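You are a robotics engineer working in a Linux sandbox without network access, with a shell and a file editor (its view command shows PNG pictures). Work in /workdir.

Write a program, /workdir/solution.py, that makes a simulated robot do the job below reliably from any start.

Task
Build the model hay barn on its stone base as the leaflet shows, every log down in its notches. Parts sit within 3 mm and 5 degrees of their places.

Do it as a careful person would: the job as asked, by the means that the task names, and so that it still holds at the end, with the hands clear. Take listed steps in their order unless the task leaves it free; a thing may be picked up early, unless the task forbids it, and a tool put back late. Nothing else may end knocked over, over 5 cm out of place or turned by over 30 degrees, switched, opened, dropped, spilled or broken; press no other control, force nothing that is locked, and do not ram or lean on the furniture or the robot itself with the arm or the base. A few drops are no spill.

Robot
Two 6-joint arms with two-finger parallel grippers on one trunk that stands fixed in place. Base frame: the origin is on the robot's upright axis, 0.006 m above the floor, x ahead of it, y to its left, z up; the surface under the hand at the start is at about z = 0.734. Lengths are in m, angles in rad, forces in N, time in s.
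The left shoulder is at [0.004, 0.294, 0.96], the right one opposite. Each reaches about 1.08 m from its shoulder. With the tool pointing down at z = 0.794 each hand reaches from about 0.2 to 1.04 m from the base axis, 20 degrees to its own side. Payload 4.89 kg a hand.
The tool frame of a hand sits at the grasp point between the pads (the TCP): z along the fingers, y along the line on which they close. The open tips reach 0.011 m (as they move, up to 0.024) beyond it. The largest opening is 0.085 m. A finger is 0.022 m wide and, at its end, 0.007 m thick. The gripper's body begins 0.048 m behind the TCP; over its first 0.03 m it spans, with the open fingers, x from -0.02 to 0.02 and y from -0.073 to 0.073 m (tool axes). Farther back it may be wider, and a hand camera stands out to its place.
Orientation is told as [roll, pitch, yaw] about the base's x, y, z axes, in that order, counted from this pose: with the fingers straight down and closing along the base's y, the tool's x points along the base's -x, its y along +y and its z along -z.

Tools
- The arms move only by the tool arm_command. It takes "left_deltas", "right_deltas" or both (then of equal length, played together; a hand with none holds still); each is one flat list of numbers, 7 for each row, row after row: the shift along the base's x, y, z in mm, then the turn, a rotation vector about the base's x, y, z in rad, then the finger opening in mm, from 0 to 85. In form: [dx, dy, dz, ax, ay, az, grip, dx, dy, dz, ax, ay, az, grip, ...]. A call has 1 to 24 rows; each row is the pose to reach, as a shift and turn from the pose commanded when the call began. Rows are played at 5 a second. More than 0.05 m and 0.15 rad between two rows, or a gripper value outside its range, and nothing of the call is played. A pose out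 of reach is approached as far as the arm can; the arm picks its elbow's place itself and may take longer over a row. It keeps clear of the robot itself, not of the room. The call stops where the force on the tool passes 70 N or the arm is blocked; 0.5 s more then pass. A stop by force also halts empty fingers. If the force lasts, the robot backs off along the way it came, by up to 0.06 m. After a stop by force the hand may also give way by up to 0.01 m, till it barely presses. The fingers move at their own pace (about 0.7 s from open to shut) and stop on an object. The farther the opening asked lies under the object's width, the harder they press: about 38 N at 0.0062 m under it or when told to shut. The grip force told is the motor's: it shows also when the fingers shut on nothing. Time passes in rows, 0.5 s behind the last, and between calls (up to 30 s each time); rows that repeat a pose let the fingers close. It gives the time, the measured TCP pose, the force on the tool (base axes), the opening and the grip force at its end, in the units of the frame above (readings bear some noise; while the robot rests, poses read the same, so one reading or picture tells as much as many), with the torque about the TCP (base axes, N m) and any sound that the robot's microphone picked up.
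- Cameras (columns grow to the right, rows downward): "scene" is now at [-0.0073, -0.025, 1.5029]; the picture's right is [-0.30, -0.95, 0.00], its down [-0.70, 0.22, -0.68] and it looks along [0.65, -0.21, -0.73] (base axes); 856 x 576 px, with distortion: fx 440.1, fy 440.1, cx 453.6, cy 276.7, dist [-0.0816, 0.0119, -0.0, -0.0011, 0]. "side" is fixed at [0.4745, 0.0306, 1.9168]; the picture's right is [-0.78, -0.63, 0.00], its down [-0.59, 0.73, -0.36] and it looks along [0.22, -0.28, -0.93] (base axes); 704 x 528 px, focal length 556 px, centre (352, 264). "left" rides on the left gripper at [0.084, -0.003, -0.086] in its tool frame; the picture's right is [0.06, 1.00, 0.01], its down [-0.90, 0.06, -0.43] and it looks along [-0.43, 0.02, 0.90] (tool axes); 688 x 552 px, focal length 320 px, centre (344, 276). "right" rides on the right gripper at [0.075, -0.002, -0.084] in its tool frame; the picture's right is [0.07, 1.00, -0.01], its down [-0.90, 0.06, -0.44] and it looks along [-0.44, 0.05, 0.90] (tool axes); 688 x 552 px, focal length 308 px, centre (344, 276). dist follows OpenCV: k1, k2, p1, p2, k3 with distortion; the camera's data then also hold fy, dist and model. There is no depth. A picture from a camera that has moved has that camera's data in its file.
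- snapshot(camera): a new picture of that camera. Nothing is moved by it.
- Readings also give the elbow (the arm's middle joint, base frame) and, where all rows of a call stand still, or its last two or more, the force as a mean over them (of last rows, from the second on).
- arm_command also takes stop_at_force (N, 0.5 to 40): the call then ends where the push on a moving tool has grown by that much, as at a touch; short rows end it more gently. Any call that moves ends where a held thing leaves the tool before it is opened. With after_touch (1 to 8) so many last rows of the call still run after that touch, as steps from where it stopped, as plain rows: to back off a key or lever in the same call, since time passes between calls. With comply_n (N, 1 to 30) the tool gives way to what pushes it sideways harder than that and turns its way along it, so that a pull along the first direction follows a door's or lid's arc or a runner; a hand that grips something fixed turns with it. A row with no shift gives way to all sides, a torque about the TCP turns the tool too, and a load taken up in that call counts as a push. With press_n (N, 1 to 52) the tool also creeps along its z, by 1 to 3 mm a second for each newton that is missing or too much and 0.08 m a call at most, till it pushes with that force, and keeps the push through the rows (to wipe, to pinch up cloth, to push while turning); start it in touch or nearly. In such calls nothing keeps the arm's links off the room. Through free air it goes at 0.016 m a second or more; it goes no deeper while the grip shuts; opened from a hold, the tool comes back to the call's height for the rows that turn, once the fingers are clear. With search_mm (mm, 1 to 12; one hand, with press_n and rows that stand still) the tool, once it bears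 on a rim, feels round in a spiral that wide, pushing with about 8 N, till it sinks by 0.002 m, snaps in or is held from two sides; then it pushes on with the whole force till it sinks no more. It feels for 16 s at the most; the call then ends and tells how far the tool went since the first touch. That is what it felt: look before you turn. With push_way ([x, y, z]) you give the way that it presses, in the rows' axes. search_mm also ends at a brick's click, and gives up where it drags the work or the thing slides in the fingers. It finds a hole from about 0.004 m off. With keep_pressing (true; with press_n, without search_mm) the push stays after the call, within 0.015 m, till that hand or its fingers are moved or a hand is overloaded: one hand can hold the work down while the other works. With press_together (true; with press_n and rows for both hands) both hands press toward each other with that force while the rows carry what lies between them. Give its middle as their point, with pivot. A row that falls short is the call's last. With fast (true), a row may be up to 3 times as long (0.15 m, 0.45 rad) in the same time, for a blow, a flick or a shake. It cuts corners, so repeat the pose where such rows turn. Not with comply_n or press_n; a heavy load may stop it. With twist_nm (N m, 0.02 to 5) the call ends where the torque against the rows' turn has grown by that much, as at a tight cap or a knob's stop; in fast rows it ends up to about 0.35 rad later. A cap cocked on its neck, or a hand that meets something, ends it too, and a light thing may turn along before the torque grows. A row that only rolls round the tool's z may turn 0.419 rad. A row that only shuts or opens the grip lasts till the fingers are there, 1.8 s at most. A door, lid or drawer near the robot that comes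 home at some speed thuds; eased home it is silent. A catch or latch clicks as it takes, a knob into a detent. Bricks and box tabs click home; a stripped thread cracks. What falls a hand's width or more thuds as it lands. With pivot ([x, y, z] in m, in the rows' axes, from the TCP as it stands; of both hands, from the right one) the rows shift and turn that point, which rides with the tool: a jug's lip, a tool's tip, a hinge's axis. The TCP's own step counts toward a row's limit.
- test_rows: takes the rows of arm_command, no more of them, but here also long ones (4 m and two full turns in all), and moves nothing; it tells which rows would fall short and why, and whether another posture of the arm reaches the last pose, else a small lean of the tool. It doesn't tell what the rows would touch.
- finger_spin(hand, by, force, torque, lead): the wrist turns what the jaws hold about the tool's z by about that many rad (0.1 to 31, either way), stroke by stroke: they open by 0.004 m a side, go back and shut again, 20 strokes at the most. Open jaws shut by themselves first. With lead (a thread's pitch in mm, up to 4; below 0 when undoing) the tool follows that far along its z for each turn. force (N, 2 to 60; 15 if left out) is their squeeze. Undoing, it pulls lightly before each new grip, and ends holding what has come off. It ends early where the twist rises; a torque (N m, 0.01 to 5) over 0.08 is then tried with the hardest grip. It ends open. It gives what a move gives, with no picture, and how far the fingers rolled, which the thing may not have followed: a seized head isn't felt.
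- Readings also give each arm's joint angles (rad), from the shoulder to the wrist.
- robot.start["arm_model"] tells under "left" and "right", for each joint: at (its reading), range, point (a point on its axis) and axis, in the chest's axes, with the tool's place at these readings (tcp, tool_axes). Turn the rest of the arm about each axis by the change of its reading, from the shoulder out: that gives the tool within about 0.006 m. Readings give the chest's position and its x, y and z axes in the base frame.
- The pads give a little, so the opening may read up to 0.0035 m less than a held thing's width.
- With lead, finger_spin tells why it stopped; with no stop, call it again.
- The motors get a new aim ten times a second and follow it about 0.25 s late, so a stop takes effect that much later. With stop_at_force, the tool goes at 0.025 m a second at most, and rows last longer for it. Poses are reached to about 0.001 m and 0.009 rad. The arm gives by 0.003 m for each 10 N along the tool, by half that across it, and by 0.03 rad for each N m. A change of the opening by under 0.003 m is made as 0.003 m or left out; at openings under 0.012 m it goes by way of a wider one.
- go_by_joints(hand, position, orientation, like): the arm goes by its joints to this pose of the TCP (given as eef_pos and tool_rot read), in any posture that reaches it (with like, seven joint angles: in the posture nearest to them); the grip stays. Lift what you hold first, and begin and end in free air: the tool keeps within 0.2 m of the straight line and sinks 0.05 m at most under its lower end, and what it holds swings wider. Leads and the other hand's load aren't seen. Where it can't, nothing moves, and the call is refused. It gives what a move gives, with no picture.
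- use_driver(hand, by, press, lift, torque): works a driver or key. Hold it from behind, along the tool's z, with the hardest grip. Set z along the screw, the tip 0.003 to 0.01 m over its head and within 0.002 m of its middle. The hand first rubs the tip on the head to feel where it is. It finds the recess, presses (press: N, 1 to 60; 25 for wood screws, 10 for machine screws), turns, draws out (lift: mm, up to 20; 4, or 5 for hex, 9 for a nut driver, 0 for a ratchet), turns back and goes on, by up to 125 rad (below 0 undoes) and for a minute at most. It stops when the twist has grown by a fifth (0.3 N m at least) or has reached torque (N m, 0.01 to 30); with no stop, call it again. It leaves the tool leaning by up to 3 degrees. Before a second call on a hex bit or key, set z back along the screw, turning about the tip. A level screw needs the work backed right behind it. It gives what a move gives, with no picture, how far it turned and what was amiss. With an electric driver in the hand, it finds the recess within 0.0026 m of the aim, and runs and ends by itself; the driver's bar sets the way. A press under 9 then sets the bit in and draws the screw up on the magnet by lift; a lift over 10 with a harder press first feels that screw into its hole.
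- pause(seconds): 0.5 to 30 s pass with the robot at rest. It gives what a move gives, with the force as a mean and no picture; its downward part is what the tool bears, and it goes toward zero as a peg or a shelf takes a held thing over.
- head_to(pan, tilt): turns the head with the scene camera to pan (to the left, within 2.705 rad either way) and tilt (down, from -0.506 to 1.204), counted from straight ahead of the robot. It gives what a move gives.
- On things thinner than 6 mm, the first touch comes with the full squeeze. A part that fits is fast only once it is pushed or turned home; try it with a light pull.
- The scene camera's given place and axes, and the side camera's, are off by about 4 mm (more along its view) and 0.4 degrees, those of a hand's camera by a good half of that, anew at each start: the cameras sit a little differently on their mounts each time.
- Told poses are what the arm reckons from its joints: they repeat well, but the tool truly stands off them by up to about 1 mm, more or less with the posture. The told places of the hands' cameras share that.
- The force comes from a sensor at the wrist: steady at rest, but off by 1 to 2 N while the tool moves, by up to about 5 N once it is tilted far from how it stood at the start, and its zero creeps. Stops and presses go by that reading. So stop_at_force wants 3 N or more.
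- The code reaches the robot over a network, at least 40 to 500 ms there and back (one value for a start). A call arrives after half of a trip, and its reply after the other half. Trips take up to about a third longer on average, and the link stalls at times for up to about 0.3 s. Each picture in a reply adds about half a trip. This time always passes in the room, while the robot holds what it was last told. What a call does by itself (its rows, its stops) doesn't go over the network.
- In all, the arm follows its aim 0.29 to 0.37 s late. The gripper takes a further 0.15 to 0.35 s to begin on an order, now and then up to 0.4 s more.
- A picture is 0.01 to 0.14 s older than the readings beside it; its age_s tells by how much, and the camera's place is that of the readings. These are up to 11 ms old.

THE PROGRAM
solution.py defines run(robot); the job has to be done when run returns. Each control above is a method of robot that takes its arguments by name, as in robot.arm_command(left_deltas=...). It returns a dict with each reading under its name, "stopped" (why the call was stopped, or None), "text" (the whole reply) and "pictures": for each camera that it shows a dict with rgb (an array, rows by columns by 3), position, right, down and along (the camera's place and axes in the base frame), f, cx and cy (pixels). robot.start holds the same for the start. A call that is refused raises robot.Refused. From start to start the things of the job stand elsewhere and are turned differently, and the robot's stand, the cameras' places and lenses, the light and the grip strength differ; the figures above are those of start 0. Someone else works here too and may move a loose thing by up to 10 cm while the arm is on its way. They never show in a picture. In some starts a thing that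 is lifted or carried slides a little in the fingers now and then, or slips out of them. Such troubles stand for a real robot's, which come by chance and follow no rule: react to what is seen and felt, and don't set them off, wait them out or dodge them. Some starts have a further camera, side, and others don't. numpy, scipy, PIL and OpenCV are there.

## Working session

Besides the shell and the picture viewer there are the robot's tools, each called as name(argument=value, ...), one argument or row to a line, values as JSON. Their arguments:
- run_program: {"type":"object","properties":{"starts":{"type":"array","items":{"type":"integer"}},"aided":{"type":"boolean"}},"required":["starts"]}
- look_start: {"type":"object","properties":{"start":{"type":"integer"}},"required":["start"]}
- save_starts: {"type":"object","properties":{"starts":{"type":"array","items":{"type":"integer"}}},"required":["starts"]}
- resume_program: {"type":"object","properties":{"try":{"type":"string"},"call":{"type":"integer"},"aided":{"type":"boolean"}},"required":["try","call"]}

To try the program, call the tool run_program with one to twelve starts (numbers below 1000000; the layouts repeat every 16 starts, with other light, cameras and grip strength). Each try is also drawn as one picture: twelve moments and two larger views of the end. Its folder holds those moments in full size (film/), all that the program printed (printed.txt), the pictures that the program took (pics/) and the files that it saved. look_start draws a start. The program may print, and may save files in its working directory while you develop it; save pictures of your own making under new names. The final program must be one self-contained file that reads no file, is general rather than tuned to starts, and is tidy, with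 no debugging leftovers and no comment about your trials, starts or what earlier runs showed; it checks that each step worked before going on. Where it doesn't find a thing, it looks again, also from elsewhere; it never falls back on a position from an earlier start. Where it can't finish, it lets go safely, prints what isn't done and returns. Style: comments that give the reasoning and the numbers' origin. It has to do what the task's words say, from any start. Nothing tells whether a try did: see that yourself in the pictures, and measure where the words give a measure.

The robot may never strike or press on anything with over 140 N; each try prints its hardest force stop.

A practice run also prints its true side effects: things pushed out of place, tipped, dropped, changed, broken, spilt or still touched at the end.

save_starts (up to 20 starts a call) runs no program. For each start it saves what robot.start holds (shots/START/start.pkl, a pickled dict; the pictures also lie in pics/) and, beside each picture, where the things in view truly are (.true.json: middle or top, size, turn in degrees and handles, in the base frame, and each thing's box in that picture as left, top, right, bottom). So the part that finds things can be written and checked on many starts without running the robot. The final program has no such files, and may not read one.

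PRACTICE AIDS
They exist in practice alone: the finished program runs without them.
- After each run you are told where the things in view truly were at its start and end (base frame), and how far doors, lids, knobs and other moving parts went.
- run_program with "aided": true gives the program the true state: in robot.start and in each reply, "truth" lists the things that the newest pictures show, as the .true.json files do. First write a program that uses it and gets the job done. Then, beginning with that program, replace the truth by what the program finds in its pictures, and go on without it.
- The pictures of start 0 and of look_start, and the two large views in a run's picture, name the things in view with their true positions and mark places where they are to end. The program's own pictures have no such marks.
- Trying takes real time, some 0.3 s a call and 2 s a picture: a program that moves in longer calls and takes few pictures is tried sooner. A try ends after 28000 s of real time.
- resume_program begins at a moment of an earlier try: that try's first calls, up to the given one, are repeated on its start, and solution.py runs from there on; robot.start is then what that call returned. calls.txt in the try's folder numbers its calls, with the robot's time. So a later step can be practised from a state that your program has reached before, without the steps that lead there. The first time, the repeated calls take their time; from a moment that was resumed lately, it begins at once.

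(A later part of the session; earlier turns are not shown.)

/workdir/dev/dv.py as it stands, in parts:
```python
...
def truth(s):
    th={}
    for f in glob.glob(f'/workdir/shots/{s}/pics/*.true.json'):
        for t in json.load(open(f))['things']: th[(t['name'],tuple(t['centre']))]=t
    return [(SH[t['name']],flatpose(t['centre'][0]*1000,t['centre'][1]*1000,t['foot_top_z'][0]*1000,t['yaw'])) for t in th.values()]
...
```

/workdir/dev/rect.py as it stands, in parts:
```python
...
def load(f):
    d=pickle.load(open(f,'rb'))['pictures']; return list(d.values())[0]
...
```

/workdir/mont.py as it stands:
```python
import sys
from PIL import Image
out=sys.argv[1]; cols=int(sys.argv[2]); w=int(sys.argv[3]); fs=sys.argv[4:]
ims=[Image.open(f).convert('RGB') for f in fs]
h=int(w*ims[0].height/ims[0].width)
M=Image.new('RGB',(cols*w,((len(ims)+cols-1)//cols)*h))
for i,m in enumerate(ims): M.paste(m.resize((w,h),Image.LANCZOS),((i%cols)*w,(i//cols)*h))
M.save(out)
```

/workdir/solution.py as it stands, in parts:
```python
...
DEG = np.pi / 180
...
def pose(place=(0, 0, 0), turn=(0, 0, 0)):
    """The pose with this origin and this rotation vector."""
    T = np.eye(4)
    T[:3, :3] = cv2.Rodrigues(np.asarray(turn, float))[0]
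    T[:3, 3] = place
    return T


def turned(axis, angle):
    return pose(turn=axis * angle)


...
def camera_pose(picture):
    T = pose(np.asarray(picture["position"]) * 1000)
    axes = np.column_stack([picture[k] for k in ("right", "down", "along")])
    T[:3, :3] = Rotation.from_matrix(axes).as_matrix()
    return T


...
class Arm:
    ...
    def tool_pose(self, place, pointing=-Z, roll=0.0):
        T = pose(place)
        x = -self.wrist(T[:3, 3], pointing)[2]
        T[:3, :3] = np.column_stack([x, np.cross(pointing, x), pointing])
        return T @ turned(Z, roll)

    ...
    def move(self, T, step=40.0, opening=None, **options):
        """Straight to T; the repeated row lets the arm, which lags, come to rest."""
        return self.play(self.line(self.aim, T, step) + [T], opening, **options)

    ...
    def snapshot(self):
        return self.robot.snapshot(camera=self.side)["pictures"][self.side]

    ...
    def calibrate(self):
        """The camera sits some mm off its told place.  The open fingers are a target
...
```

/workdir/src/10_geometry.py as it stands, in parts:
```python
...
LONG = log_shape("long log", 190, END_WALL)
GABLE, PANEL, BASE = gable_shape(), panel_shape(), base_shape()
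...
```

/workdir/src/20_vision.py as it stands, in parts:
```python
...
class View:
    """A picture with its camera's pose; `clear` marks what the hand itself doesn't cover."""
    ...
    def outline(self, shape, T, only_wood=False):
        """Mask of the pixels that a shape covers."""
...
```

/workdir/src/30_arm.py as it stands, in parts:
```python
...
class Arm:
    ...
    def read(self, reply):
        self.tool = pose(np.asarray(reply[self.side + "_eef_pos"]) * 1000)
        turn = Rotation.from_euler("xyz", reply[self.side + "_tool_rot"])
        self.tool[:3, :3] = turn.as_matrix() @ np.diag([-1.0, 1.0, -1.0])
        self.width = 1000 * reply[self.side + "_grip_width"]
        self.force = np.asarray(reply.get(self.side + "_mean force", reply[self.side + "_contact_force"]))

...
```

run_program(
  starts=[0],
  aided=true,
)

```text
start 0: the program ran to its end; ended at 114 s after 72 calls; force stops 0; side effects: none; picture: runs/007_start0/film.png
truly, at the start (base frame, m): barn base middle [0.599, -0.148, 0.75], turned 135.0 degrees; short log middle [0.741, 0.115, 0.745], turned -176.0 degrees; short log middle [0.782, -0.477, 0.745], turned -26.0 degrees; long log middle [0.674, -0.698, 0.745], turned 171.0 degrees; long log middle [0.68, -0.646, 0.745], turned 180.0 degrees; short log middle [0.849, -0.611, 0.745], turned -2.0 degrees; short log middle [0.651, -0.579, 0.745], turned 3.0 degrees; long log middle [0.679, -0.514, 0.745], turned 165.0 degrees; long log middle [0.984, -0.568, 0.745], turned -67.0 degrees; short log middle [0.911, -0.711, 0.745], turned 147.0 degrees; short log middle [0.67, -0.33, 0.745], turned -165.0 degrees; long log middle [0.737, 0.063, 0.745], turned -7.0 degrees; long log middle [0.719,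 0.004, 0.745], turned 1.0 degrees; long log middle [0.783, -0.257, 0.745], turned -87.0 degrees; gable middle [0.652, 0.162, 0.756], turned -173.0 degrees; roof panel middle [0.907, 0.07, 0.744], turned -84.0 degrees
truly, at the end (base frame, m): barn base middle [0.598, -0.148, 0.75], turned 136.0 degrees; short log middle [0.741, 0.115, 0.745], turned -176.0 degrees; short log middle [0.782, -0.477, 0.745], turned -26.0 degrees; long log middle [0.674, -0.698, 0.745], turned 171.0 degrees; long log middle [0.68, -0.646, 0.745], turned 180.0 degrees; short log middle [0.849, -0.611, 0.745], turned -2.0 degrees; short log middle [0.651, -0.579, 0.745], turned 3.0 degrees; long log middle [0.679, -0.514, 0.745], turned 165.0 degrees; long log middle [0.984, -0.568, 0.745], turned -67.0 degrees; short log middle [0.911, -0.711, 0.745], turned 147.0 degrees; short log middle [0.55, -0.102, 0.767], turned -134.0 degrees; long log middle [0.737, 0.063, 0.745], turned -7.0 degrees; long log middle [0.719, 0.004, 0.745], turned 1.0 degrees; long log middle [0.783, -0.257, 0.745], turned -87.0 degrees; gable middle [0.652, 0.162, 0.756], turned -173.0 degrees; roof panel middle [0.907, 0.07, 0.744], turned -84.0 degrees
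, 0) False [ 0.61 -0.28  0.94 -0.03  0.3  -0.15] [ 0.3 -0.2  0.5] 29.6
H [-0.43  0.04  0.71  0.13 -0.33  0.01] 0.92 B [ 0.1   0.18 -0.25  0.02  0.01  0.01] 0.83
  off (1, 0, 0) False [ 0.35 -0.    1.62 -0.08 -0.3   0.37] [0.3 0.1 1. ] 37.4
H [-0.47  0.03  0.75  0.06 -0.21 -0.  ] 0.91 B [ 0.24 -0.15  0.21  0.01 -0.02  0.01] 0.75
  off (2, 0, 0) False [ 1.88 -0.19  5.33 -0.    0.38 -0.17] [-0.2 -0.7  0.2] 44.1
  comply [ 0.94  0.11  0.83 -0.   -0.02 -0.11] [-0.79 -0.76  5.14] 46.7 None
H [-0.49  0.03  0.83  0.09  0.07 -0.05] 0.92 B [0.02 0.14 0.04 0.01 0.04 0.01] 0.76
  off (3, 0, 0) False [ 2.16  0.13  5.32  0.07  0.47 -0.17] [ 0.3 -0.1  0.2] 52.8
  comply [ 0.84 -0.14  0.82  0.07 -0.04 -0.17] [-1.31 -1.18  4.9 ] 55.4 None
H [-0.57  0.04  0.96  0.14  0.29 -0.05] 0.9 B [-0.15  0.03  0.02 -0.    0.05 -0.01] 0.76
  off (0, 1, 0) False [-0.21  0.8   4.09  0.05  0.18  0.07] [1.1 0.4 1.1] 61.8
  comply [ 0.28  0.45  0.68  0.05 -0.11 -0.05] [ 0.63 -0.56  5.79] 64.4 None
H [-0.62  0.07  1.18  0.31  0.59 -0.07] 0.9 B [ 0.13 -0.17 -0.06 -0.05  0.05  0.04] 0.75
  off (0, 2, 0) False [-0.15  1.24  5.13 -0.19  0.24 -0.12] [ 2.  -0.7 -0.1] 71.0
  comply [-0.11  0.06  1.03 -0.01  0.13  0.  ] [ 1.21 -0.68  4.89] 73.5 None
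H [-0.32  0.01  0.1   0.14 -0.57 -0.07] 0.79 B [-0.17  0.22  0.08 -0.01 -0.05 -0.01] 0.82
  off (0, 3, 0) False [ 0.57  2.27  7.62  0.06 -0.1  -0.1 ] [ 1.6 -0.9  1.2] 79.5
  comply [ 0.44  0.26  2.11  0.12 -0.62  0.3 ] [ 2.   -1.78  4.2 ] 82.2 None
  search [ 0.48  0.49  1.71  0.   -0.1   0.02] [ 0.66 -0.66  7.87] 88.1 clock: 88.1
left_eef_pos: [0.3998, 0.3503, 1.0803]
left_tool_rot: [0.003, 0.0, 0.192]
left_contact_force: [-0.3, -0.2, -0.1]
left_mean force: [-0.21, -0.25, 0.01]
left_moment: [0.01, -0.04, 0.01]
left_grip_width: 0.0853
left_grasp_force: 0.0
left_joint angles: [-0.192, -0.412, 0.0, 2.053, 1.639, 1.574, 0.0]
left_elbow: [-0.106, 0.381, 1.3491]
right_eef_pos: [0.5517, -0.1008, 0.7846]
right_tool_rot
H [-0.53  0.05 -0.61  0.28 -0.2   0.06] 0.88 B [ 0.21  0.7  -0.05  0.05 -0.06  0.17] 0.78
  off (-1, -1, 0) False [-0.66 -1.06  6.58  0.08  0.1  -0.14] [0.6 0.8 0.6] 94.7
  comply [ 0.36 -0.78  0.88  0.08  0.04 -0.02] [-0.21  1.    4.07] 97.2 None
H [-0.58  0.02 -0.49  0.21  0.09  0.02] 0.91 B [-0.07  0.05  0.1  -0.03  0.02  0.03] 0.79
  off (0, 0, 0.03) False [ 0.61  0.1   4.61 -0.08 -0.16  1.28] [1.5 0.9 0.5] 103.8
  comply [ 0.59  0.04  1.01  0.21 -0.27  0.6 ] [0.38 0.3  5.35] 106.4 None
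[-0.33  0.03  0.67 -0.01  0.16  0.1 ] 0.9277108311653137
```

```bash
cd /workdir && head -8 runs/007_start0/printed.txt; ls runs/007_start0/pics | grep png | tr '\n' ' '; python mont.py v/a.png 2 688 runs/007_start0/pics/0{11,17}_right.png 2>&1 | tail -1; python - <<'EOF'
import json
for t in json.load(open('shots/0/pics/000_scene.true.json'))['things']:
    if t['name'] in('barn base','gable','roof panel'):print(t)
EOF
```

```text
True True
log [ 0.82 -0.31 -0.38  0.02  0.37 -0.21] 0.8823891878128052
H [-0.26  0.04  0.45  0.06 -0.5   0.11] 0.89 B [ 0.19  0.26  0.15 -0.01  0.07  0.47] 0.78
  off (0, 0, 0) False [ 0.22  0.23  0.38  0.01 -0.09 -0.1 ] [ 0.4 -0.3  1.2] 21.8
H [-0.45  0.01  0.68  0.02 -0.27  0.05] 0.9 B [-0.23 -0.09  0.07 -0.04 -0.    0.  ] 0.81
  off (0, 0, 0) False [ 0.61 -0.28  0.94 -0.03  0.3  -0.15] [ 0.3 -0.2  0.5] 29.6
H [-0.43  0.04  0.71  0.13 -0.33  0.01] 0.92 B [ 0.1   0.18 -0.25  0.02  0.01  0.01] 0.83
  off (1, 0, 0) False [ 0.35 -0.    1.62 -0.08 -0.3   0.37] [0.3 0.1 1. ] 37.4
000_left.png 000_right.png 000_scene.png 000_side.png 001_left.png 002_right.png 003_left.png 004_right.png 008_right.png 015_right.png 021_right.png 027_right.png 033_right.png 041_right.png 048_right.png 056_right.png 063_right.png 072_right.png 080_right.png 090_right.png FileNotFoundError: [Errno 2] No such file or directory: 'runs/007_start0/pics/011_right.png'
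{'name': 'barn base', 'centre': [0.599, -0.148, 0.75], 'size': [0.25, 0.18, 0.032], 'yaw': 135.0, 'tilt': 0, 'foot_top_z': [0.734, 0.766], 'box': [359, 258, 483, 366]}
{'name': 'gable', 'centre': [0.652, 0.162, 0.756], 'size': [0.19, 0.022, 0.044], 'yaw': -173.0, 'tilt': 0, 'foot_top_z': [0.734, 0.778], 'box': [269, 288, 297, 359]}
{'name': 'roof panel', 'centre': [0.907, 0.07, 0.744], 'size': [0.215, 0.076, 0.02], 'yaw': -84.0, 'tilt': 0, 'foot_top_z': [0.734, 0.754], 'box': [272, 221, 357, 263]}
```

```bash
cd /workdir && python mont.py v/a.png 2 688 runs/007_start0/pics/0{08,15,90}_right.png runs/007_start0/pics/000_right.png
```

```text
(no output)
```

View /workdir/v/a.png

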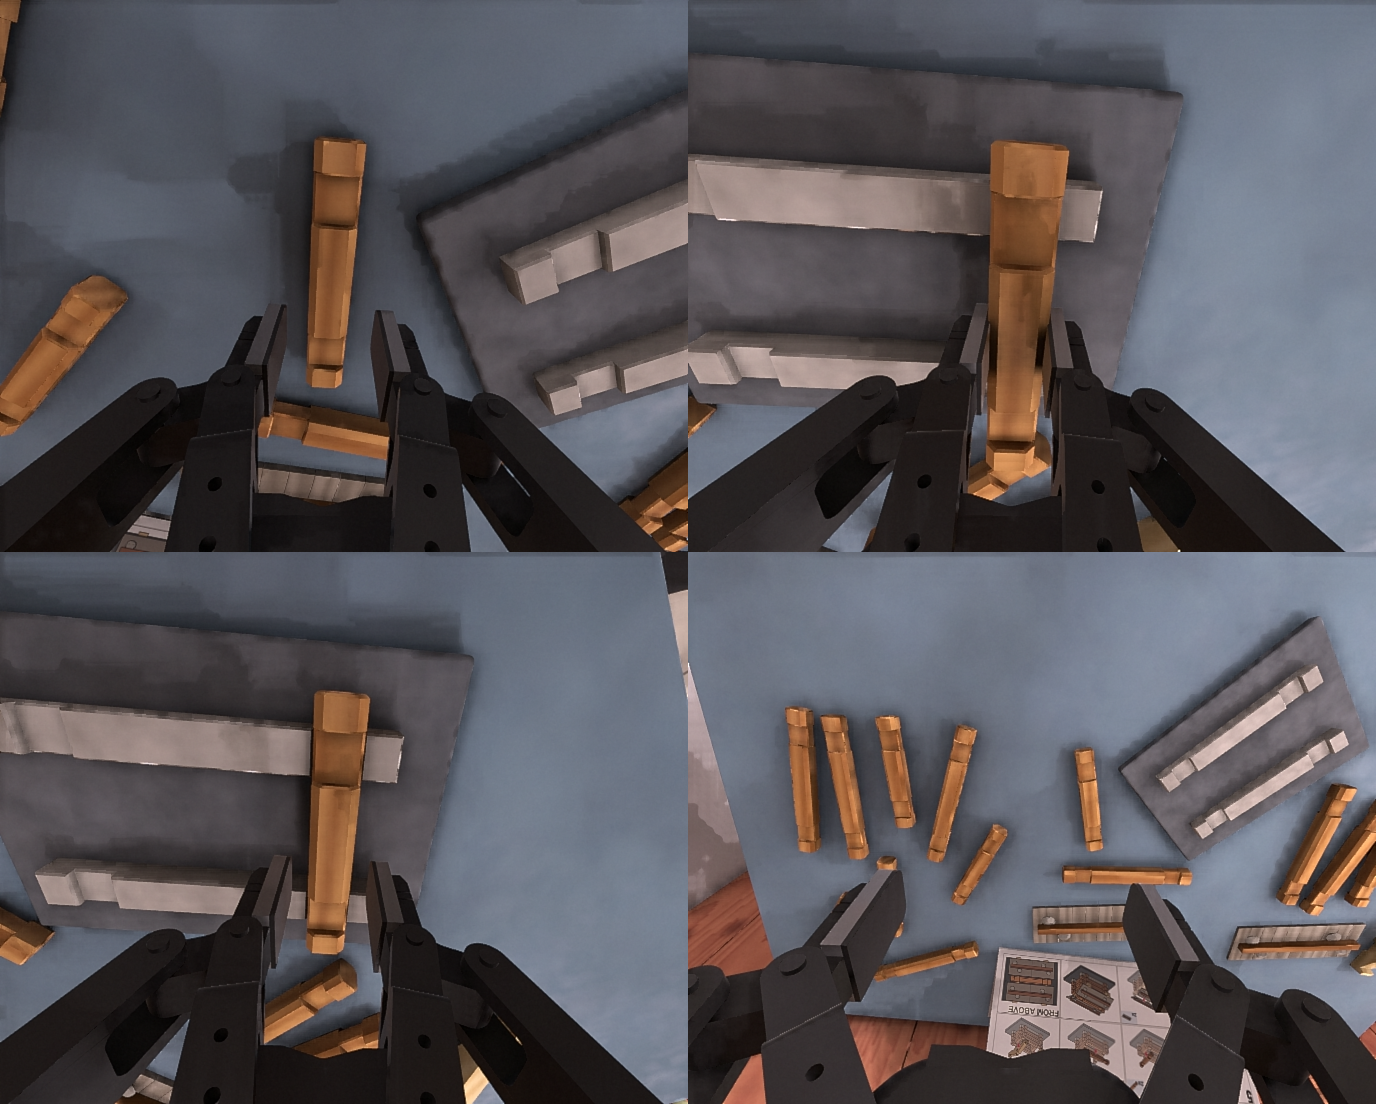

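```bash
cd /workdir && cat > dev/x2.py <<'EOF'

import pickle
DOWN=turned(Y,np.pi)
def run(robot):
    L=Arm(robot,'left');R=Arm(robot,'right');L.calibrate(),R.calibrate()
    out=[]
    for A,ps in ((L,[(750,230,20),(520,230,5)]),(R,[(520,-150,5),(730,-150,20),(750,-570,20),(520,-570,5)])):
        for x,y,p in ps:
            A.move(pose((x,y,1020),-Y*p*DEG)@DOWN,opening=0)
            d=robot.snapshot(camera=A.side);pic=d['pictures'][A.side];tool=camera_pose(pic)@inv(A.told_mount)
            out.append(dict(side=A.side,picture=pic,tool=tool,camera=tool@A.mount,opening=A.width,truth=d.get('truth')))
        A.move(A.tool_pose((400,380,1080) if A is L else (400,-560,1080)))
    robot.head_to(pan=-.2,tilt=.8)
    d=robot.snapshot(camera='scene');pic=d['pictures']['scene']
    out.append(dict(side='scene',picture=pic,tool=None,camera=camera_pose(pic),opening=0,truth=d.get('truth')))
    pickle.dump(out,open('survey.pkl','wb'))
EOF
cat src/*.py dev/x2.py > solution.py
```

```text
(no output)
```

run_program(
  starts=[101,111,108,113],
  aided=true,
)

```text
start 101: the program ran to its end; ended at 24 s after 20 calls; force stops 0; side effects: none; picture: runs/008_start101/film.png
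truly, at the start (base frame, m): barn base middle [0.848, -0.06, 0.753], turned -86.0 degrees; short log middle [0.823, 0.112, 0.748], turned -163.0 degrees; short log middle [0.743, -0.509, 0.748], turned 65.0 degrees; long log middle [0.676, 0.019, 0.748], turned -73.0 degrees; long log middle [0.765, -0.258, 0.748], turned 1.0 degrees; short log middle [1.07, -0.456, 0.748], turned 9.0 degrees; short log middle [0.945, -0.42, 0.748], turned 106.0 degrees; long log middle [0.791, -0.342, 0.748], turned -9.0 degrees; long log middle [0.841, 0.253, 0.748], turned -8.0 degrees; short log middle [0.831, 0.211, 0.748], turned 173.0 degrees; short log middle [0.895, -0.612, 0.748], turned -170.0 degrees; long log middle [0.866, 0.443, 0.748], turned -168.0 degrees; long log middle [0.781, -0.409, 0.748], turned 1.0 degrees; long log middle [1.089, -0.514, 0.748], turned -176.0 degrees; gable middle [0.848, 0.31, 0.759], turned -4.0 degrees; roof panel middle [1.09, 0.338, 0.747], turned -122.0 degrees
truly, at the end (base frame, m): barn base middle [0.848, -0.06, 0.753], turned -86.0 degrees; short log middle [0.823, 0.112, 0.748], turned -163.0 degrees; short log middle [0.743, -0.509, 0.748], turned 65.0 degrees; long log middle [0.676, 0.019, 0.748], turned -73.0 degrees; long log middle [0.765, -0.258, 0.748], turned 1.0 degrees; short log middle [1.07, -0.456, 0.748], turned 9.0 degrees; short log middle [0.945, -0.42, 0.748], turned 106.0 degrees; long log middle [0.791, -0.342, 0.748], turned -9.0 degrees; long log middle [0.841, 0.253, 0.748], turned -8.0 degrees; short log middle [0.831, 0.211, 0.748], turned 173.0 degrees; short log middle [0.895, -0.612, 0.748], turned -170.0 degrees; long log middle [0.866, 0.443, 0.748], turned -168.0 degrees; long log middle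 [0.781, -0.409, 0.748], turned 1.0 degrees; long log middle [1.089, -0.514, 0.748], turned -176.0 degrees; gable middle [0.848, 0.31, 0.759], turned -4.0 degrees; roof panel middle [1.09, 0.338, 0.747], turned -122.0 degrees

start 111: the program ran to its end; ended at 26 s after 20 calls; force stops 0; side effects: none; picture: runs/008_start111/film.png
truly, at the start (base frame, m): barn base middle [0.812, -0.164, 0.764], turned -102.0 degrees; short log middle [0.794, -0.709, 0.759], turned 81.0 degrees; short log middle [0.692, -0.69, 0.759], turned 79.0 degrees; long log middle [0.703, -0.517, 0.759], turned -168.0 degrees; long log middle [0.719, -0.414, 0.759], turned -5.0 degrees; short log middle [0.838, -0.385, 0.759], turned 170.0 degrees; short log middle [0.798, -0.584, 0.759], turned -26.0 degrees; long log middle [0.941, -0.682, 0.759], turned 69.0 degrees; long log middle [0.974, -0.551, 0.759], turned 173.0 degrees; short log middle [1.025, -0.462, 0.759], turned -21.0 degrees; short log middle [0.706, 0.087, 0.759], turned -16.0 degrees; long log middle [0.935, 0.347, 0.759], turned -179.0 degrees; long log middle [0.758, 0.021, 0.759], turned 0.0 degrees; long log middle [0.64, -0.116, 0.759], turned 64.0 degrees; gable middle [0.793, 0.157, 0.77], turned -8.0 degrees; roof panel middle [1.05, 0.137, 0.758], turned 157.0 degrees
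truly, at the end (base frame, m): barn base middle [0.812, -0.164, 0.764], turned -102.0 degrees; short log middle [0.794, -0.709, 0.759], turned 81.0 degrees; short log middle [0.692, -0.69, 0.759], turned 79.0 degrees; long log middle [0.703, -0.517, 0.759], turned -168.0 degrees; long log middle [0.719, -0.414, 0.759], turned -5.0 degrees; short log middle [0.838, -0.385, 0.759], turned 170.0 degrees; short log middle [0.798, -0.584, 0.759], turned -26.0 degrees; long log middle [0.941, -0.682, 0.759], turned 69.0 degrees; long log middle [0.974, -0.551, 0.759], turned 173.0 degrees; short log middle [1.025, -0.462, 0.759], turned -21.0 degrees; short log middle [0.706, 0.087, 0.759], turned -16.0 degrees; long log middle [0.935, 0.347, 0.759], turned -179.0 degrees; long log middle [0.758, 0.021, 0.759], turned 0.0 degrees; long log middle [0.64, -0.116, 0.759], turned 64.0 degrees; gable middle [0.793, 0.157, 0.77], turned -8.0 degrees; roof panel middle [1.05, 0.137, 0.758], turned 157.0 degrees

start 108: the program ran to its end; ended at 21 s after 20 calls; force stops 0; side effects: none; picture: runs/008_start108/film.png
truly, at the start (base frame, m): barn base middle [0.768, -0.138, 0.749], turned -105.0 degrees; short log middle [0.894, -0.573, 0.743], turned 69.0 degrees; short log middle [0.773, 0.056, 0.743], turned 179.0 degrees; long log middle [1.025, -0.42, 0.743], turned -29.0 degrees; long log middle [0.692, -0.37, 0.743], turned 165.0 degrees; short log middle [0.686, 0.126, 0.743], turned 26.0 degrees; short log middle [0.569, -0.494, 0.743], turned 25.0 degrees; long log middle [0.689, -0.31, 0.743], turned -13.0 degrees; long log middle [0.83, 0.2, 0.743], turned -8.0 degrees; short log middle [0.918, -0.459, 0.743], turned 5.0 degrees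; short log middle [0.722, -0.467, 0.743], turned -10.0 degrees; long log middle [0.823, 0.367, 0.743], turned -180.0 degrees; long log middle [1.091, -0.542, 0.743], turned -151.0 degrees; long log middle [0.716, -0.556, 0.743], turned 177.0 degrees; gable middle [0.882, 0.243, 0.754], turned -5.0 degrees; roof panel middle [0.973, 0.039, 0.742], turned -91.0 degrees
truly, at the end (base frame, m): barn base middle [0.768, -0.138, 0.749], turned -105.0 degrees; short log middle [0.894, -0.573, 0.743], turned 69.0 degrees; short log middle [0.773, 0.056, 0.743], turned 179.0 degrees; long log middle [1.025, -0.42, 0.743], turned -29.0 degrees; long log middle [0.692, -0.37, 0.743], turned 165.0 degrees; short log middle [0.686, 0.126, 0.743], turned 26.0 degrees; short log middle [0.569, -0.494, 0.743], turned 25.0 degrees; long log middle [0.689, -0.31, 0.743], turned -13.0 degrees; long log middle [0.83, 0.2, 0.743], turned -8.0 degrees; short log middle [0.918, -0.459, 0.743], turned 5.0 degrees; short log middle [0.722, -0.467, 0.743], turned -10.0 degrees; long log middle [0.823, 0.367, 0.743], turned -180.0 degrees; long log middle [1.091, -0.542, 0.743], turned -151.0 degrees; long log middle [0.716, -0.556, 0.743], turned 177.0 degrees; gable middle [0.882, 0.243, 0.754], turned -5.0 degrees; roof panel middle [0.973, 0.039, 0.742], turned -91.0 degrees

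start 113: the program ran to its end; ended at 22 s after 20 calls; force stops 0; side effects: none; picture: runs/008_start113/film.png
truly, at the start (base frame, m): barn base middle [0.745, -0.024, 0.754], turned -88.0 degrees; short log middle [1.091, -0.401, 0.749], turned -32.0 degrees; short log middle [0.707, -0.503, 0.749], turned 13.0 degrees; long log middle [0.806, -0.308, 0.749], turned 8.0 degrees; long log middle [0.746, 0.166, 0.749], turned 9.0 degrees; short log middle [0.764, -0.187, 0.749], turned 171.0 degrees; short log middle [0.725, -0.253, 0.749], turned 177.0 degrees; long log middle [0.749, 0.243, 0.749], turned 5.0 degrees; long log middle [0.481, 0.287, 0.749], turned 4.0 degrees; short log middle [1.025, -0.28, 0.749], turned -152.0 degrees; short log middle [0.577, 0.079, 0.749], turned -116.0 degrees; long log middle [0.959, -0.461, 0.749], turned -59.0 degrees; long log middle [0.75, -0.418, 0.749], turned 179.0 degrees; long log middle [0.567, -0.407, 0.749], turned 41.0 degrees; gable middle [0.689, 0.452, 0.76], turned 162.0 degrees; roof panel middle [0.962, 0.356, 0.748], turned -30.0 degrees
truly, at the end (base frame, m): barn base middle [0.745, -0.024, 0.754], turned -88.0 degrees; short log middle [1.091, -0.401, 0.749], turned -32.0 degrees; short log middle [0.707, -0.503, 0.749], turned 13.0 degrees; long log middle [0.806, -0.308, 0.749], turned 8.0 degrees; long log middle [0.746, 0.166, 0.749], turned 9.0 degrees; short log middle [0.764, -0.187, 0.749], turned 171.0 degrees; short log middle [0.725, -0.253, 0.749], turned 177.0 degrees; long log middle [0.749, 0.243, 0.749], turned 5.0 degrees; long log middle [0.481, 0.287, 0.749], turned 4.0 degrees; short log middle [1.025, -0.28, 0.749], turned -152.0 degrees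; short log middle [0.577, 0.079, 0.749], turned -116.0 degrees; long log middle [0.959, -0.461, 0.749], turned -59.0 degrees; long log middle [0.75, -0.418, 0.749], turned 179.0 degrees; long log middle [0.567, -0.407, 0.749], turned 41.0 degrees; gable middle [0.689, 0.452, 0.76], turned 162.0 degrees; roof panel middle [0.962, 0.356, 0.748], turned -30.0 degrees
```

```bash
cd /workdir; ls runs; ls runs/*start101/pics | grep png | tr '\n' ' '
```

```text
002_start0
003_start0
005_start16
007_start0
008_start101
008_start108
008_start111
008_start113
000_left.png 000_right.png 000_scene.png 000_side.png 001_left.png 002_right.png 003_left.png 004_right.png 006_left.png 009_left.png 012_right.png 015_right.png 017_right.png 020_right.png 023_scene.png 
```

```bash
cd /workdir && python mont.py v/a.png 3 620 runs/008_start101/pics/0{06_left,09_left,12_right,15_right,17_right,20_right}.png && python mont.py v/b.png 2 856 runs/008_start*/pics/02*_scene.png
```

```text
(no output)
```

View /workdir/v/a.png

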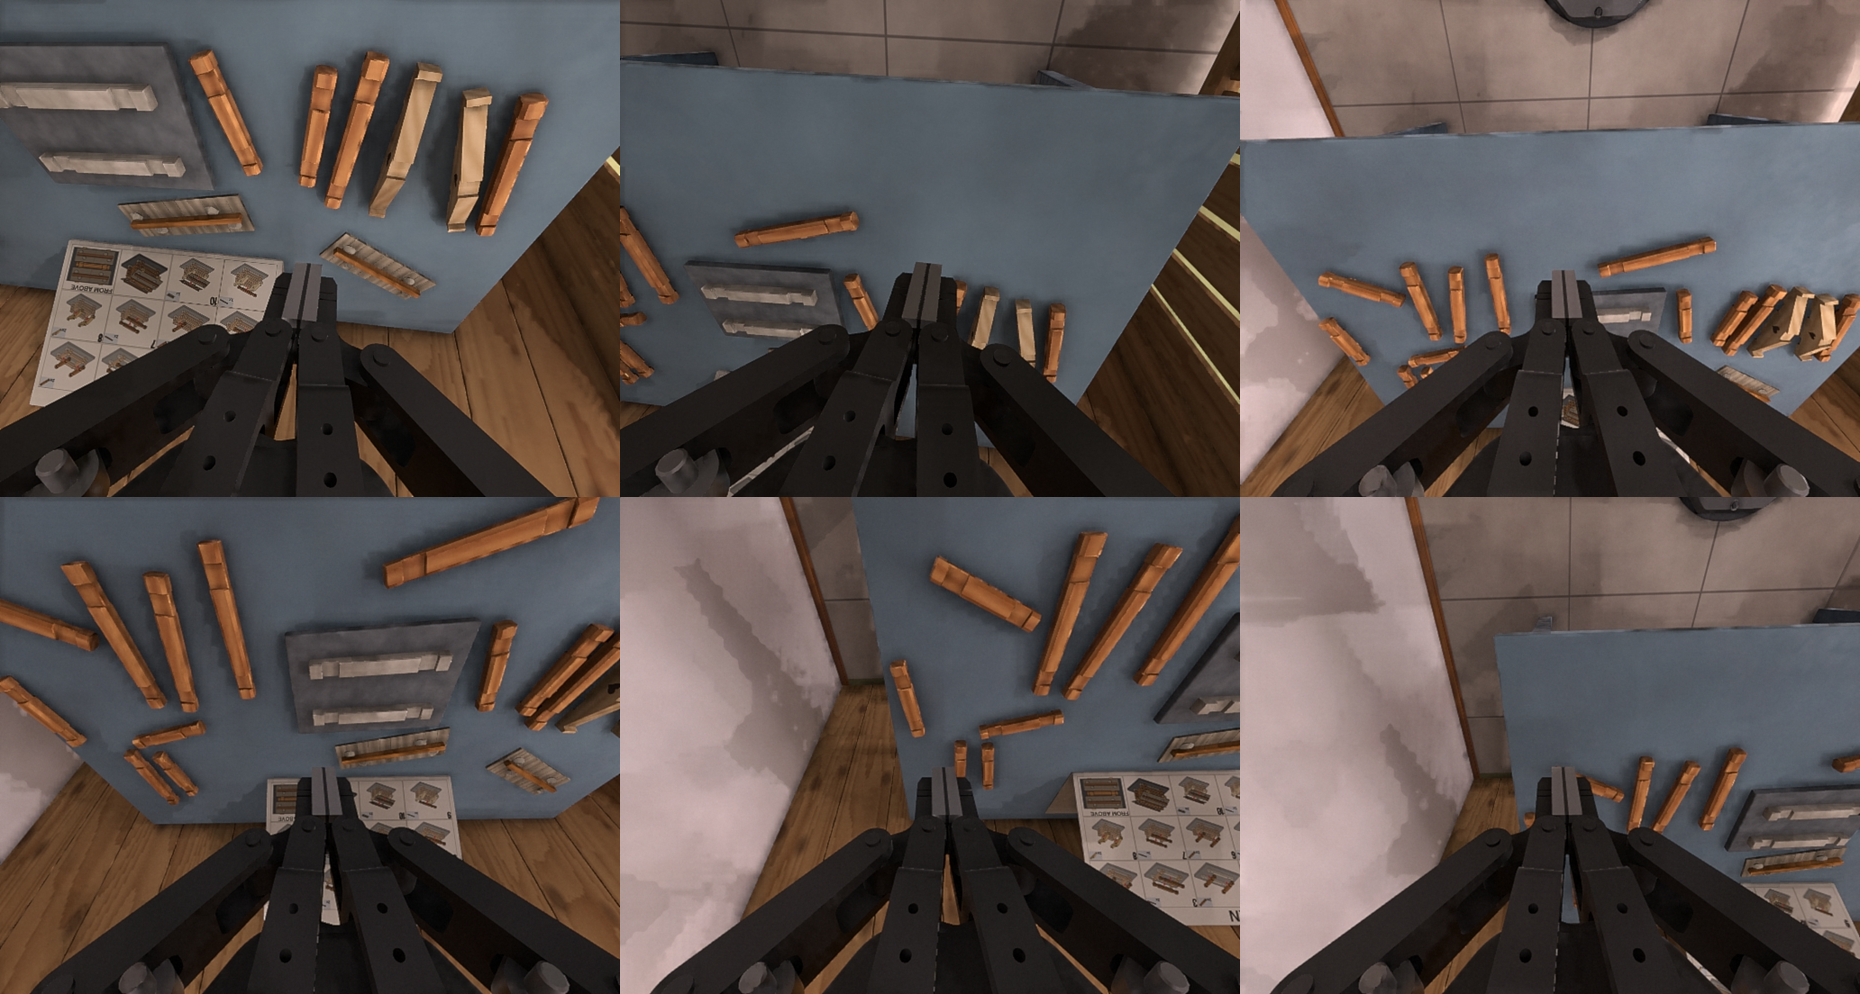

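View /workdir/v/b.png

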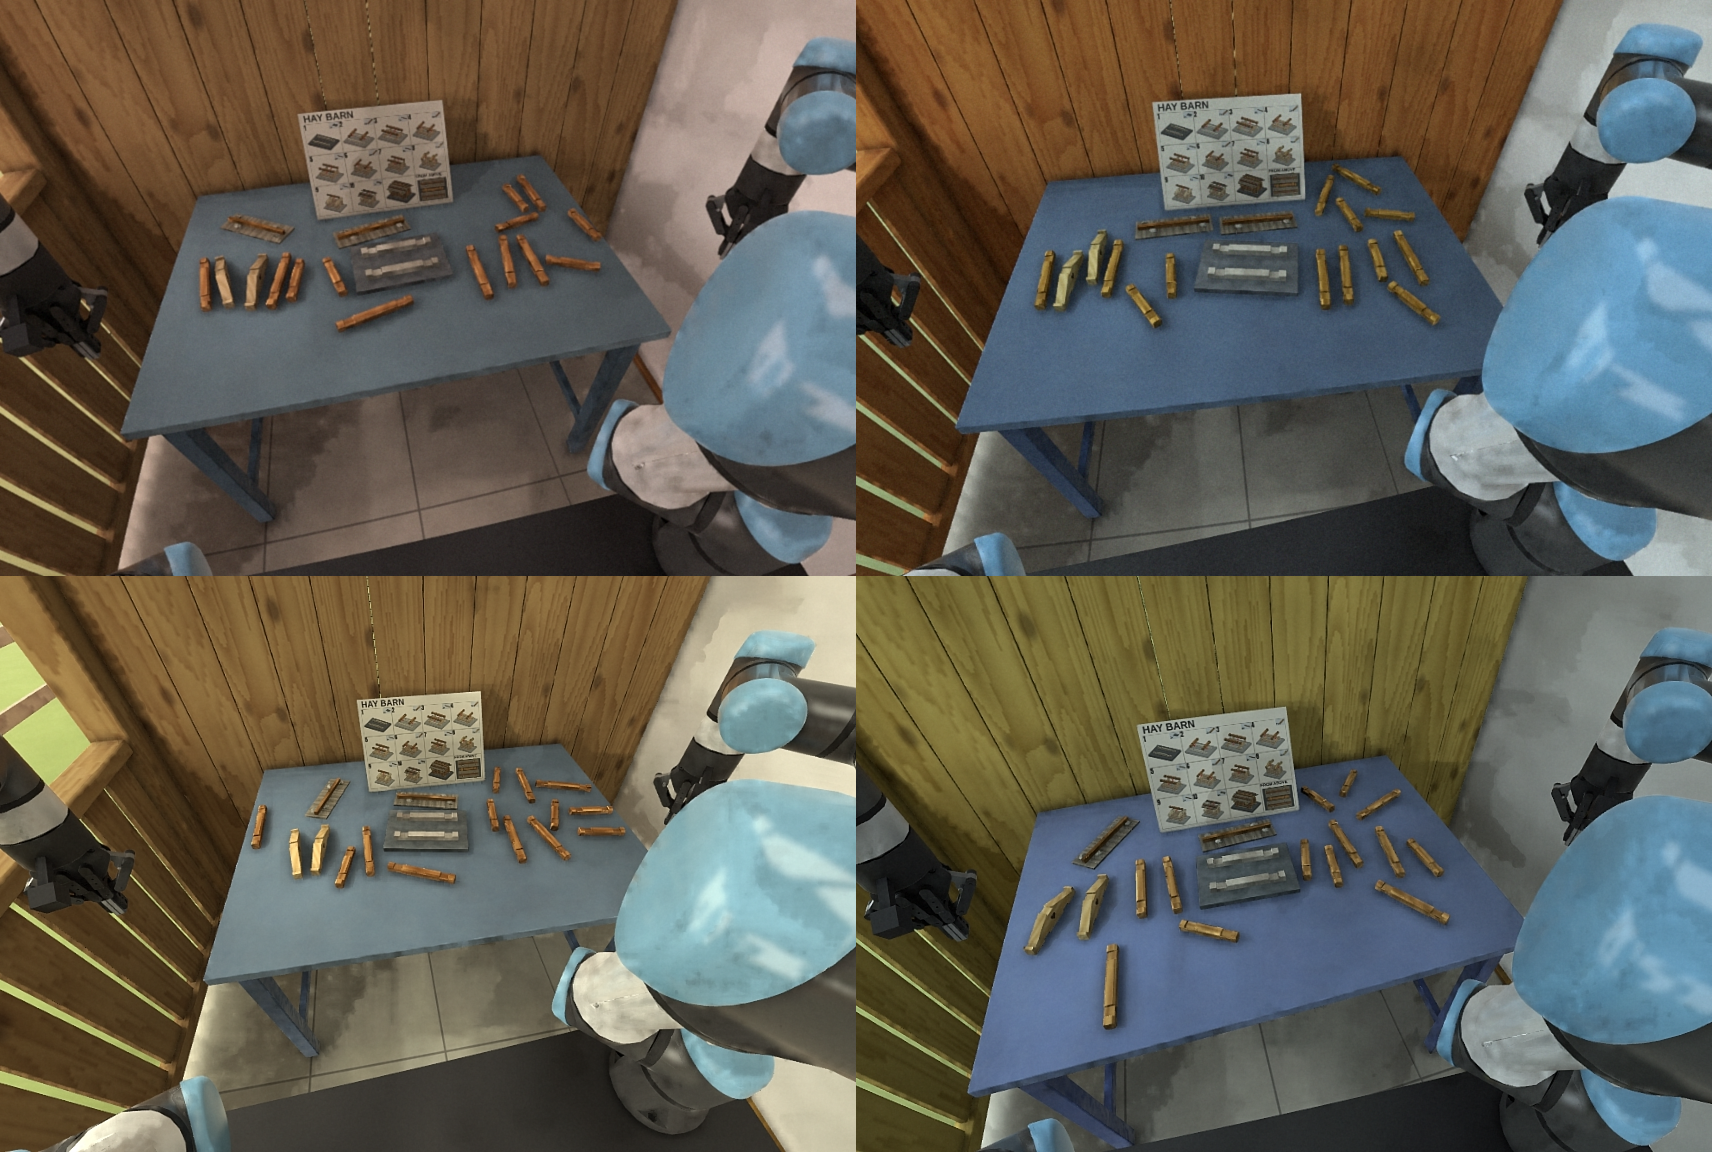

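```bash
cd /workdir && cat > dev/t8.py <<'EOF'
exec(open('/workdir/dev/dv.py').read())
data=pickle.load(open('dev/caldata.pkl','rb'))
rows=[];ims=[]
er=lambda m,k:cv2.erode(m.astype(np.uint8),np.ones((k,k),np.uint8))>0
for s,h,p,tool,E,sup in data:
    if h!='left' or sup<.5:continue
    C=tool@inv(E)@inv(tool)@camera_pose(p);v=View(p,C,tool=tool);th=truth(s)
    z=th[0][1][2,3]
    allm=np.any([v.outline(*t) for t in th],0)
    near=er(~allm,5)&~er(~allm,31)&v.clear
    w=np.median(p['rgb'][near],0);w=w/w.mean();v=View(p,C,w,tool=tool)
    r=[s]+list(np.percentile(v.warmth[near&(v.warmth<.2)],[5,90,97]))
    for sh,wood in ((BASE,0),(PANEL,0),(PANEL,1),(GABLE,1),(LONG,1)):
        m=np.any([er(v.outline(*t,only_wood=True) if wood else v.outline(*t)&~v.outline(*t,only_wood=True),3) for t in th if t[0] is sh],0)&v.clear
        r+=list(np.percentile(v.warmth[m],[15,85])) if m.sum()>100 else [np.nan]*2
    rows.append(r);ims.append((r[6]-r[3] if r[6]==r[6] else 1,np.hstack([p['rgb'][:400,:,::-1],cv2.applyColorMap((v.warmth[:400]*500+50).clip(0,255).astype(np.uint8),cv2.COLORMAP_TURBO)])))
rows=np.array(rows);rows[:,1:]*=100
np.set_printoptions(precision=0);print('s | table 5 90 97 | base | board | pole | gable | log');print(rows)
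ims.sort(key=lambda x:x[0]);cv2.imwrite('v/a.png',np.vstack([i[1] for i in ims[:3]]))
EOF
python dev/t8.py
```

```text
s | table 5 90 97 | base | board | pole | gable | log
[[  0.  -1.   1.   2.   6.  11.  12.  15.  26.  39.  21.  25.  30.  36.]
 [  1.  -1.   1.   2.   9.  17.  16.  19.  34.  42.  27.  30.  35.  39.]
 [  2.  -1.   1.   2.   6.  12.  13.  17.  31.  35.  21.  26.  28.  36.]
 [  3.  -1.   1.   2.   7.  15.  13.  17.  22.  37.  24.  28.  33.  37.]
 [  4.  -1.   1.   1.   2.  10.  11.  13.  25.  29.  23.  28.  29.  33.]
 [  5.  -1.   1.   3.   4.  11.  11.  13.  24.  30.  19.  22.  26.  30.]
 [  6.  -1.   2.   3.   9.  17.  15.  19.  29.  37.  27.  31.  38.  44.]
 [  7.  -1.   1.   2.   5.  11.  12.  14.  27.  30.  22.  26.  27.  30.]
 [  8.  -1.   2.   2.   8.  15.  14.  17.  29.  34.  24.  28.  34.  39.]
 [  9.  -1.   2.   2.   7.  14.  13.  16.  26.  32.  24.  28.  28.  32.]
 [ 10.  -1.   1.   2.   5.  14.  12.  16.  24.  33.  25.  29.  34.  39.]
 [ 11.  -1.   1.   3.   6.  11.  13.  16.  27.  36.  18.  21.  28.  32.]
 [ 12.  -1.   1.   3.   6.  12.  11.  15.  24.  34.  22.  26.  28.  34.]
 [ 13.  -1.   1.   2.   6.  12.  12.  15.  25.  37.  24.  28.  33.  39.]
 [ 14.  -1.   2.   3.   8.  14.  15.  18.  29.  39.  27.  31.  32.  37.]
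 [ 15.  -1.   1.   3.   6.  13.  13.  16.  30.  40.  21.  24.  32.  38.]
 [ 16.  -1.   2.   3.   9.  15.  15.  18.  29.  38.  25.  30.  37.  43.]
 [ 17.  -1.   1.   8.   9.  15.  15.  17.  30.  36.  25.  28.  34.  39.]
 [ 21.  -1.   2.  13.   9.  14.  14.  17.  27.  33.  23.  27.  30.  34.]
 [ 28.  -1.   1.   2.   5.  12.  11.  14.  25.  36.  21.  26.  28.  33.]
 [ 32.  -1.   2.   3.   7.  13.  13.  16.  27.  37.  19.  24.  33.  41.]
 [ 37.  -1.   1.   4.   5.  11.  11.  14.  23.  30.  22.  26.  26.  31.]
 [ 53.  -4.   2.  12.  nan  nan  nan  nan  nan  nan  nan  nan  33.  39.]
 [ 69.  -1.   1.   3.   4.  11.  12.  16.  31.  40.  24.  28.  33.  38.]
 [100.  -1.   2.   3.   4.   9.  12.  15.  28.  31.  23.  26.  33.  38.]
 [101.  -1.   1.  13.   5.  11.  13.  16.  31.  38.  20.  24.  30.  35.]
 [102.  -2.   1.   3.   6.  13.  14.  17.  30.  43.  20.  24.  31.  37.]
 [103.  -1.   2.   2.   5.  12.  12.  15.  30.  35.  22.  26.  29.  33.]
 [104.  -1.   1.   8.   6.  13.  13.  16.  29.  36.  23.  27.  30.  35.]
 [105.  -1.   2.   2.   9.  16.  16.  19.  33.  40.  25.  30.  36.  42.]
 [106.  -1.   1.   1.   6.  14.  12.  16.  24.  34.  22.  25.  32.  38.]
 [107.  -1.   1.   3.   6.  13.  12.  17.  27.  39.  25.  30.  34.  41.]
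 [108.  -1.   3.   4.   9.  15.  15.  19.  30.  42.  25.  29.  35.  41.]
 [109.  -2.   2.   4.   9.  16.  15.  18.  29.  35.  28.  33.  31.  35.]
 [110.  -2.   1.   2.   8.  14.  14.  17.  28.  36.  25.  28.  30.  34.]
 [111.  -1.   1.   2.   6.  13.  nan  nan  nan  nan  23.  27.  31.  37.]
 [112.  -1.   2.   2.   8.  14.  13.  16.  26.  36.  23.  27.  33.  39.]
 [113.  -1.   1.   3.   8.  15.  15.  18.  30.  37.  27.  31.  32.  35.]
 [114.  -1.   1.   2.   9.  16.  16.  19.  34.  38.  28.  32.  37.  43.]
 [115.  -2.   1.   2.   5.  14.  12.  15.  24.  34.  22.  25.  33.  39.]]
```

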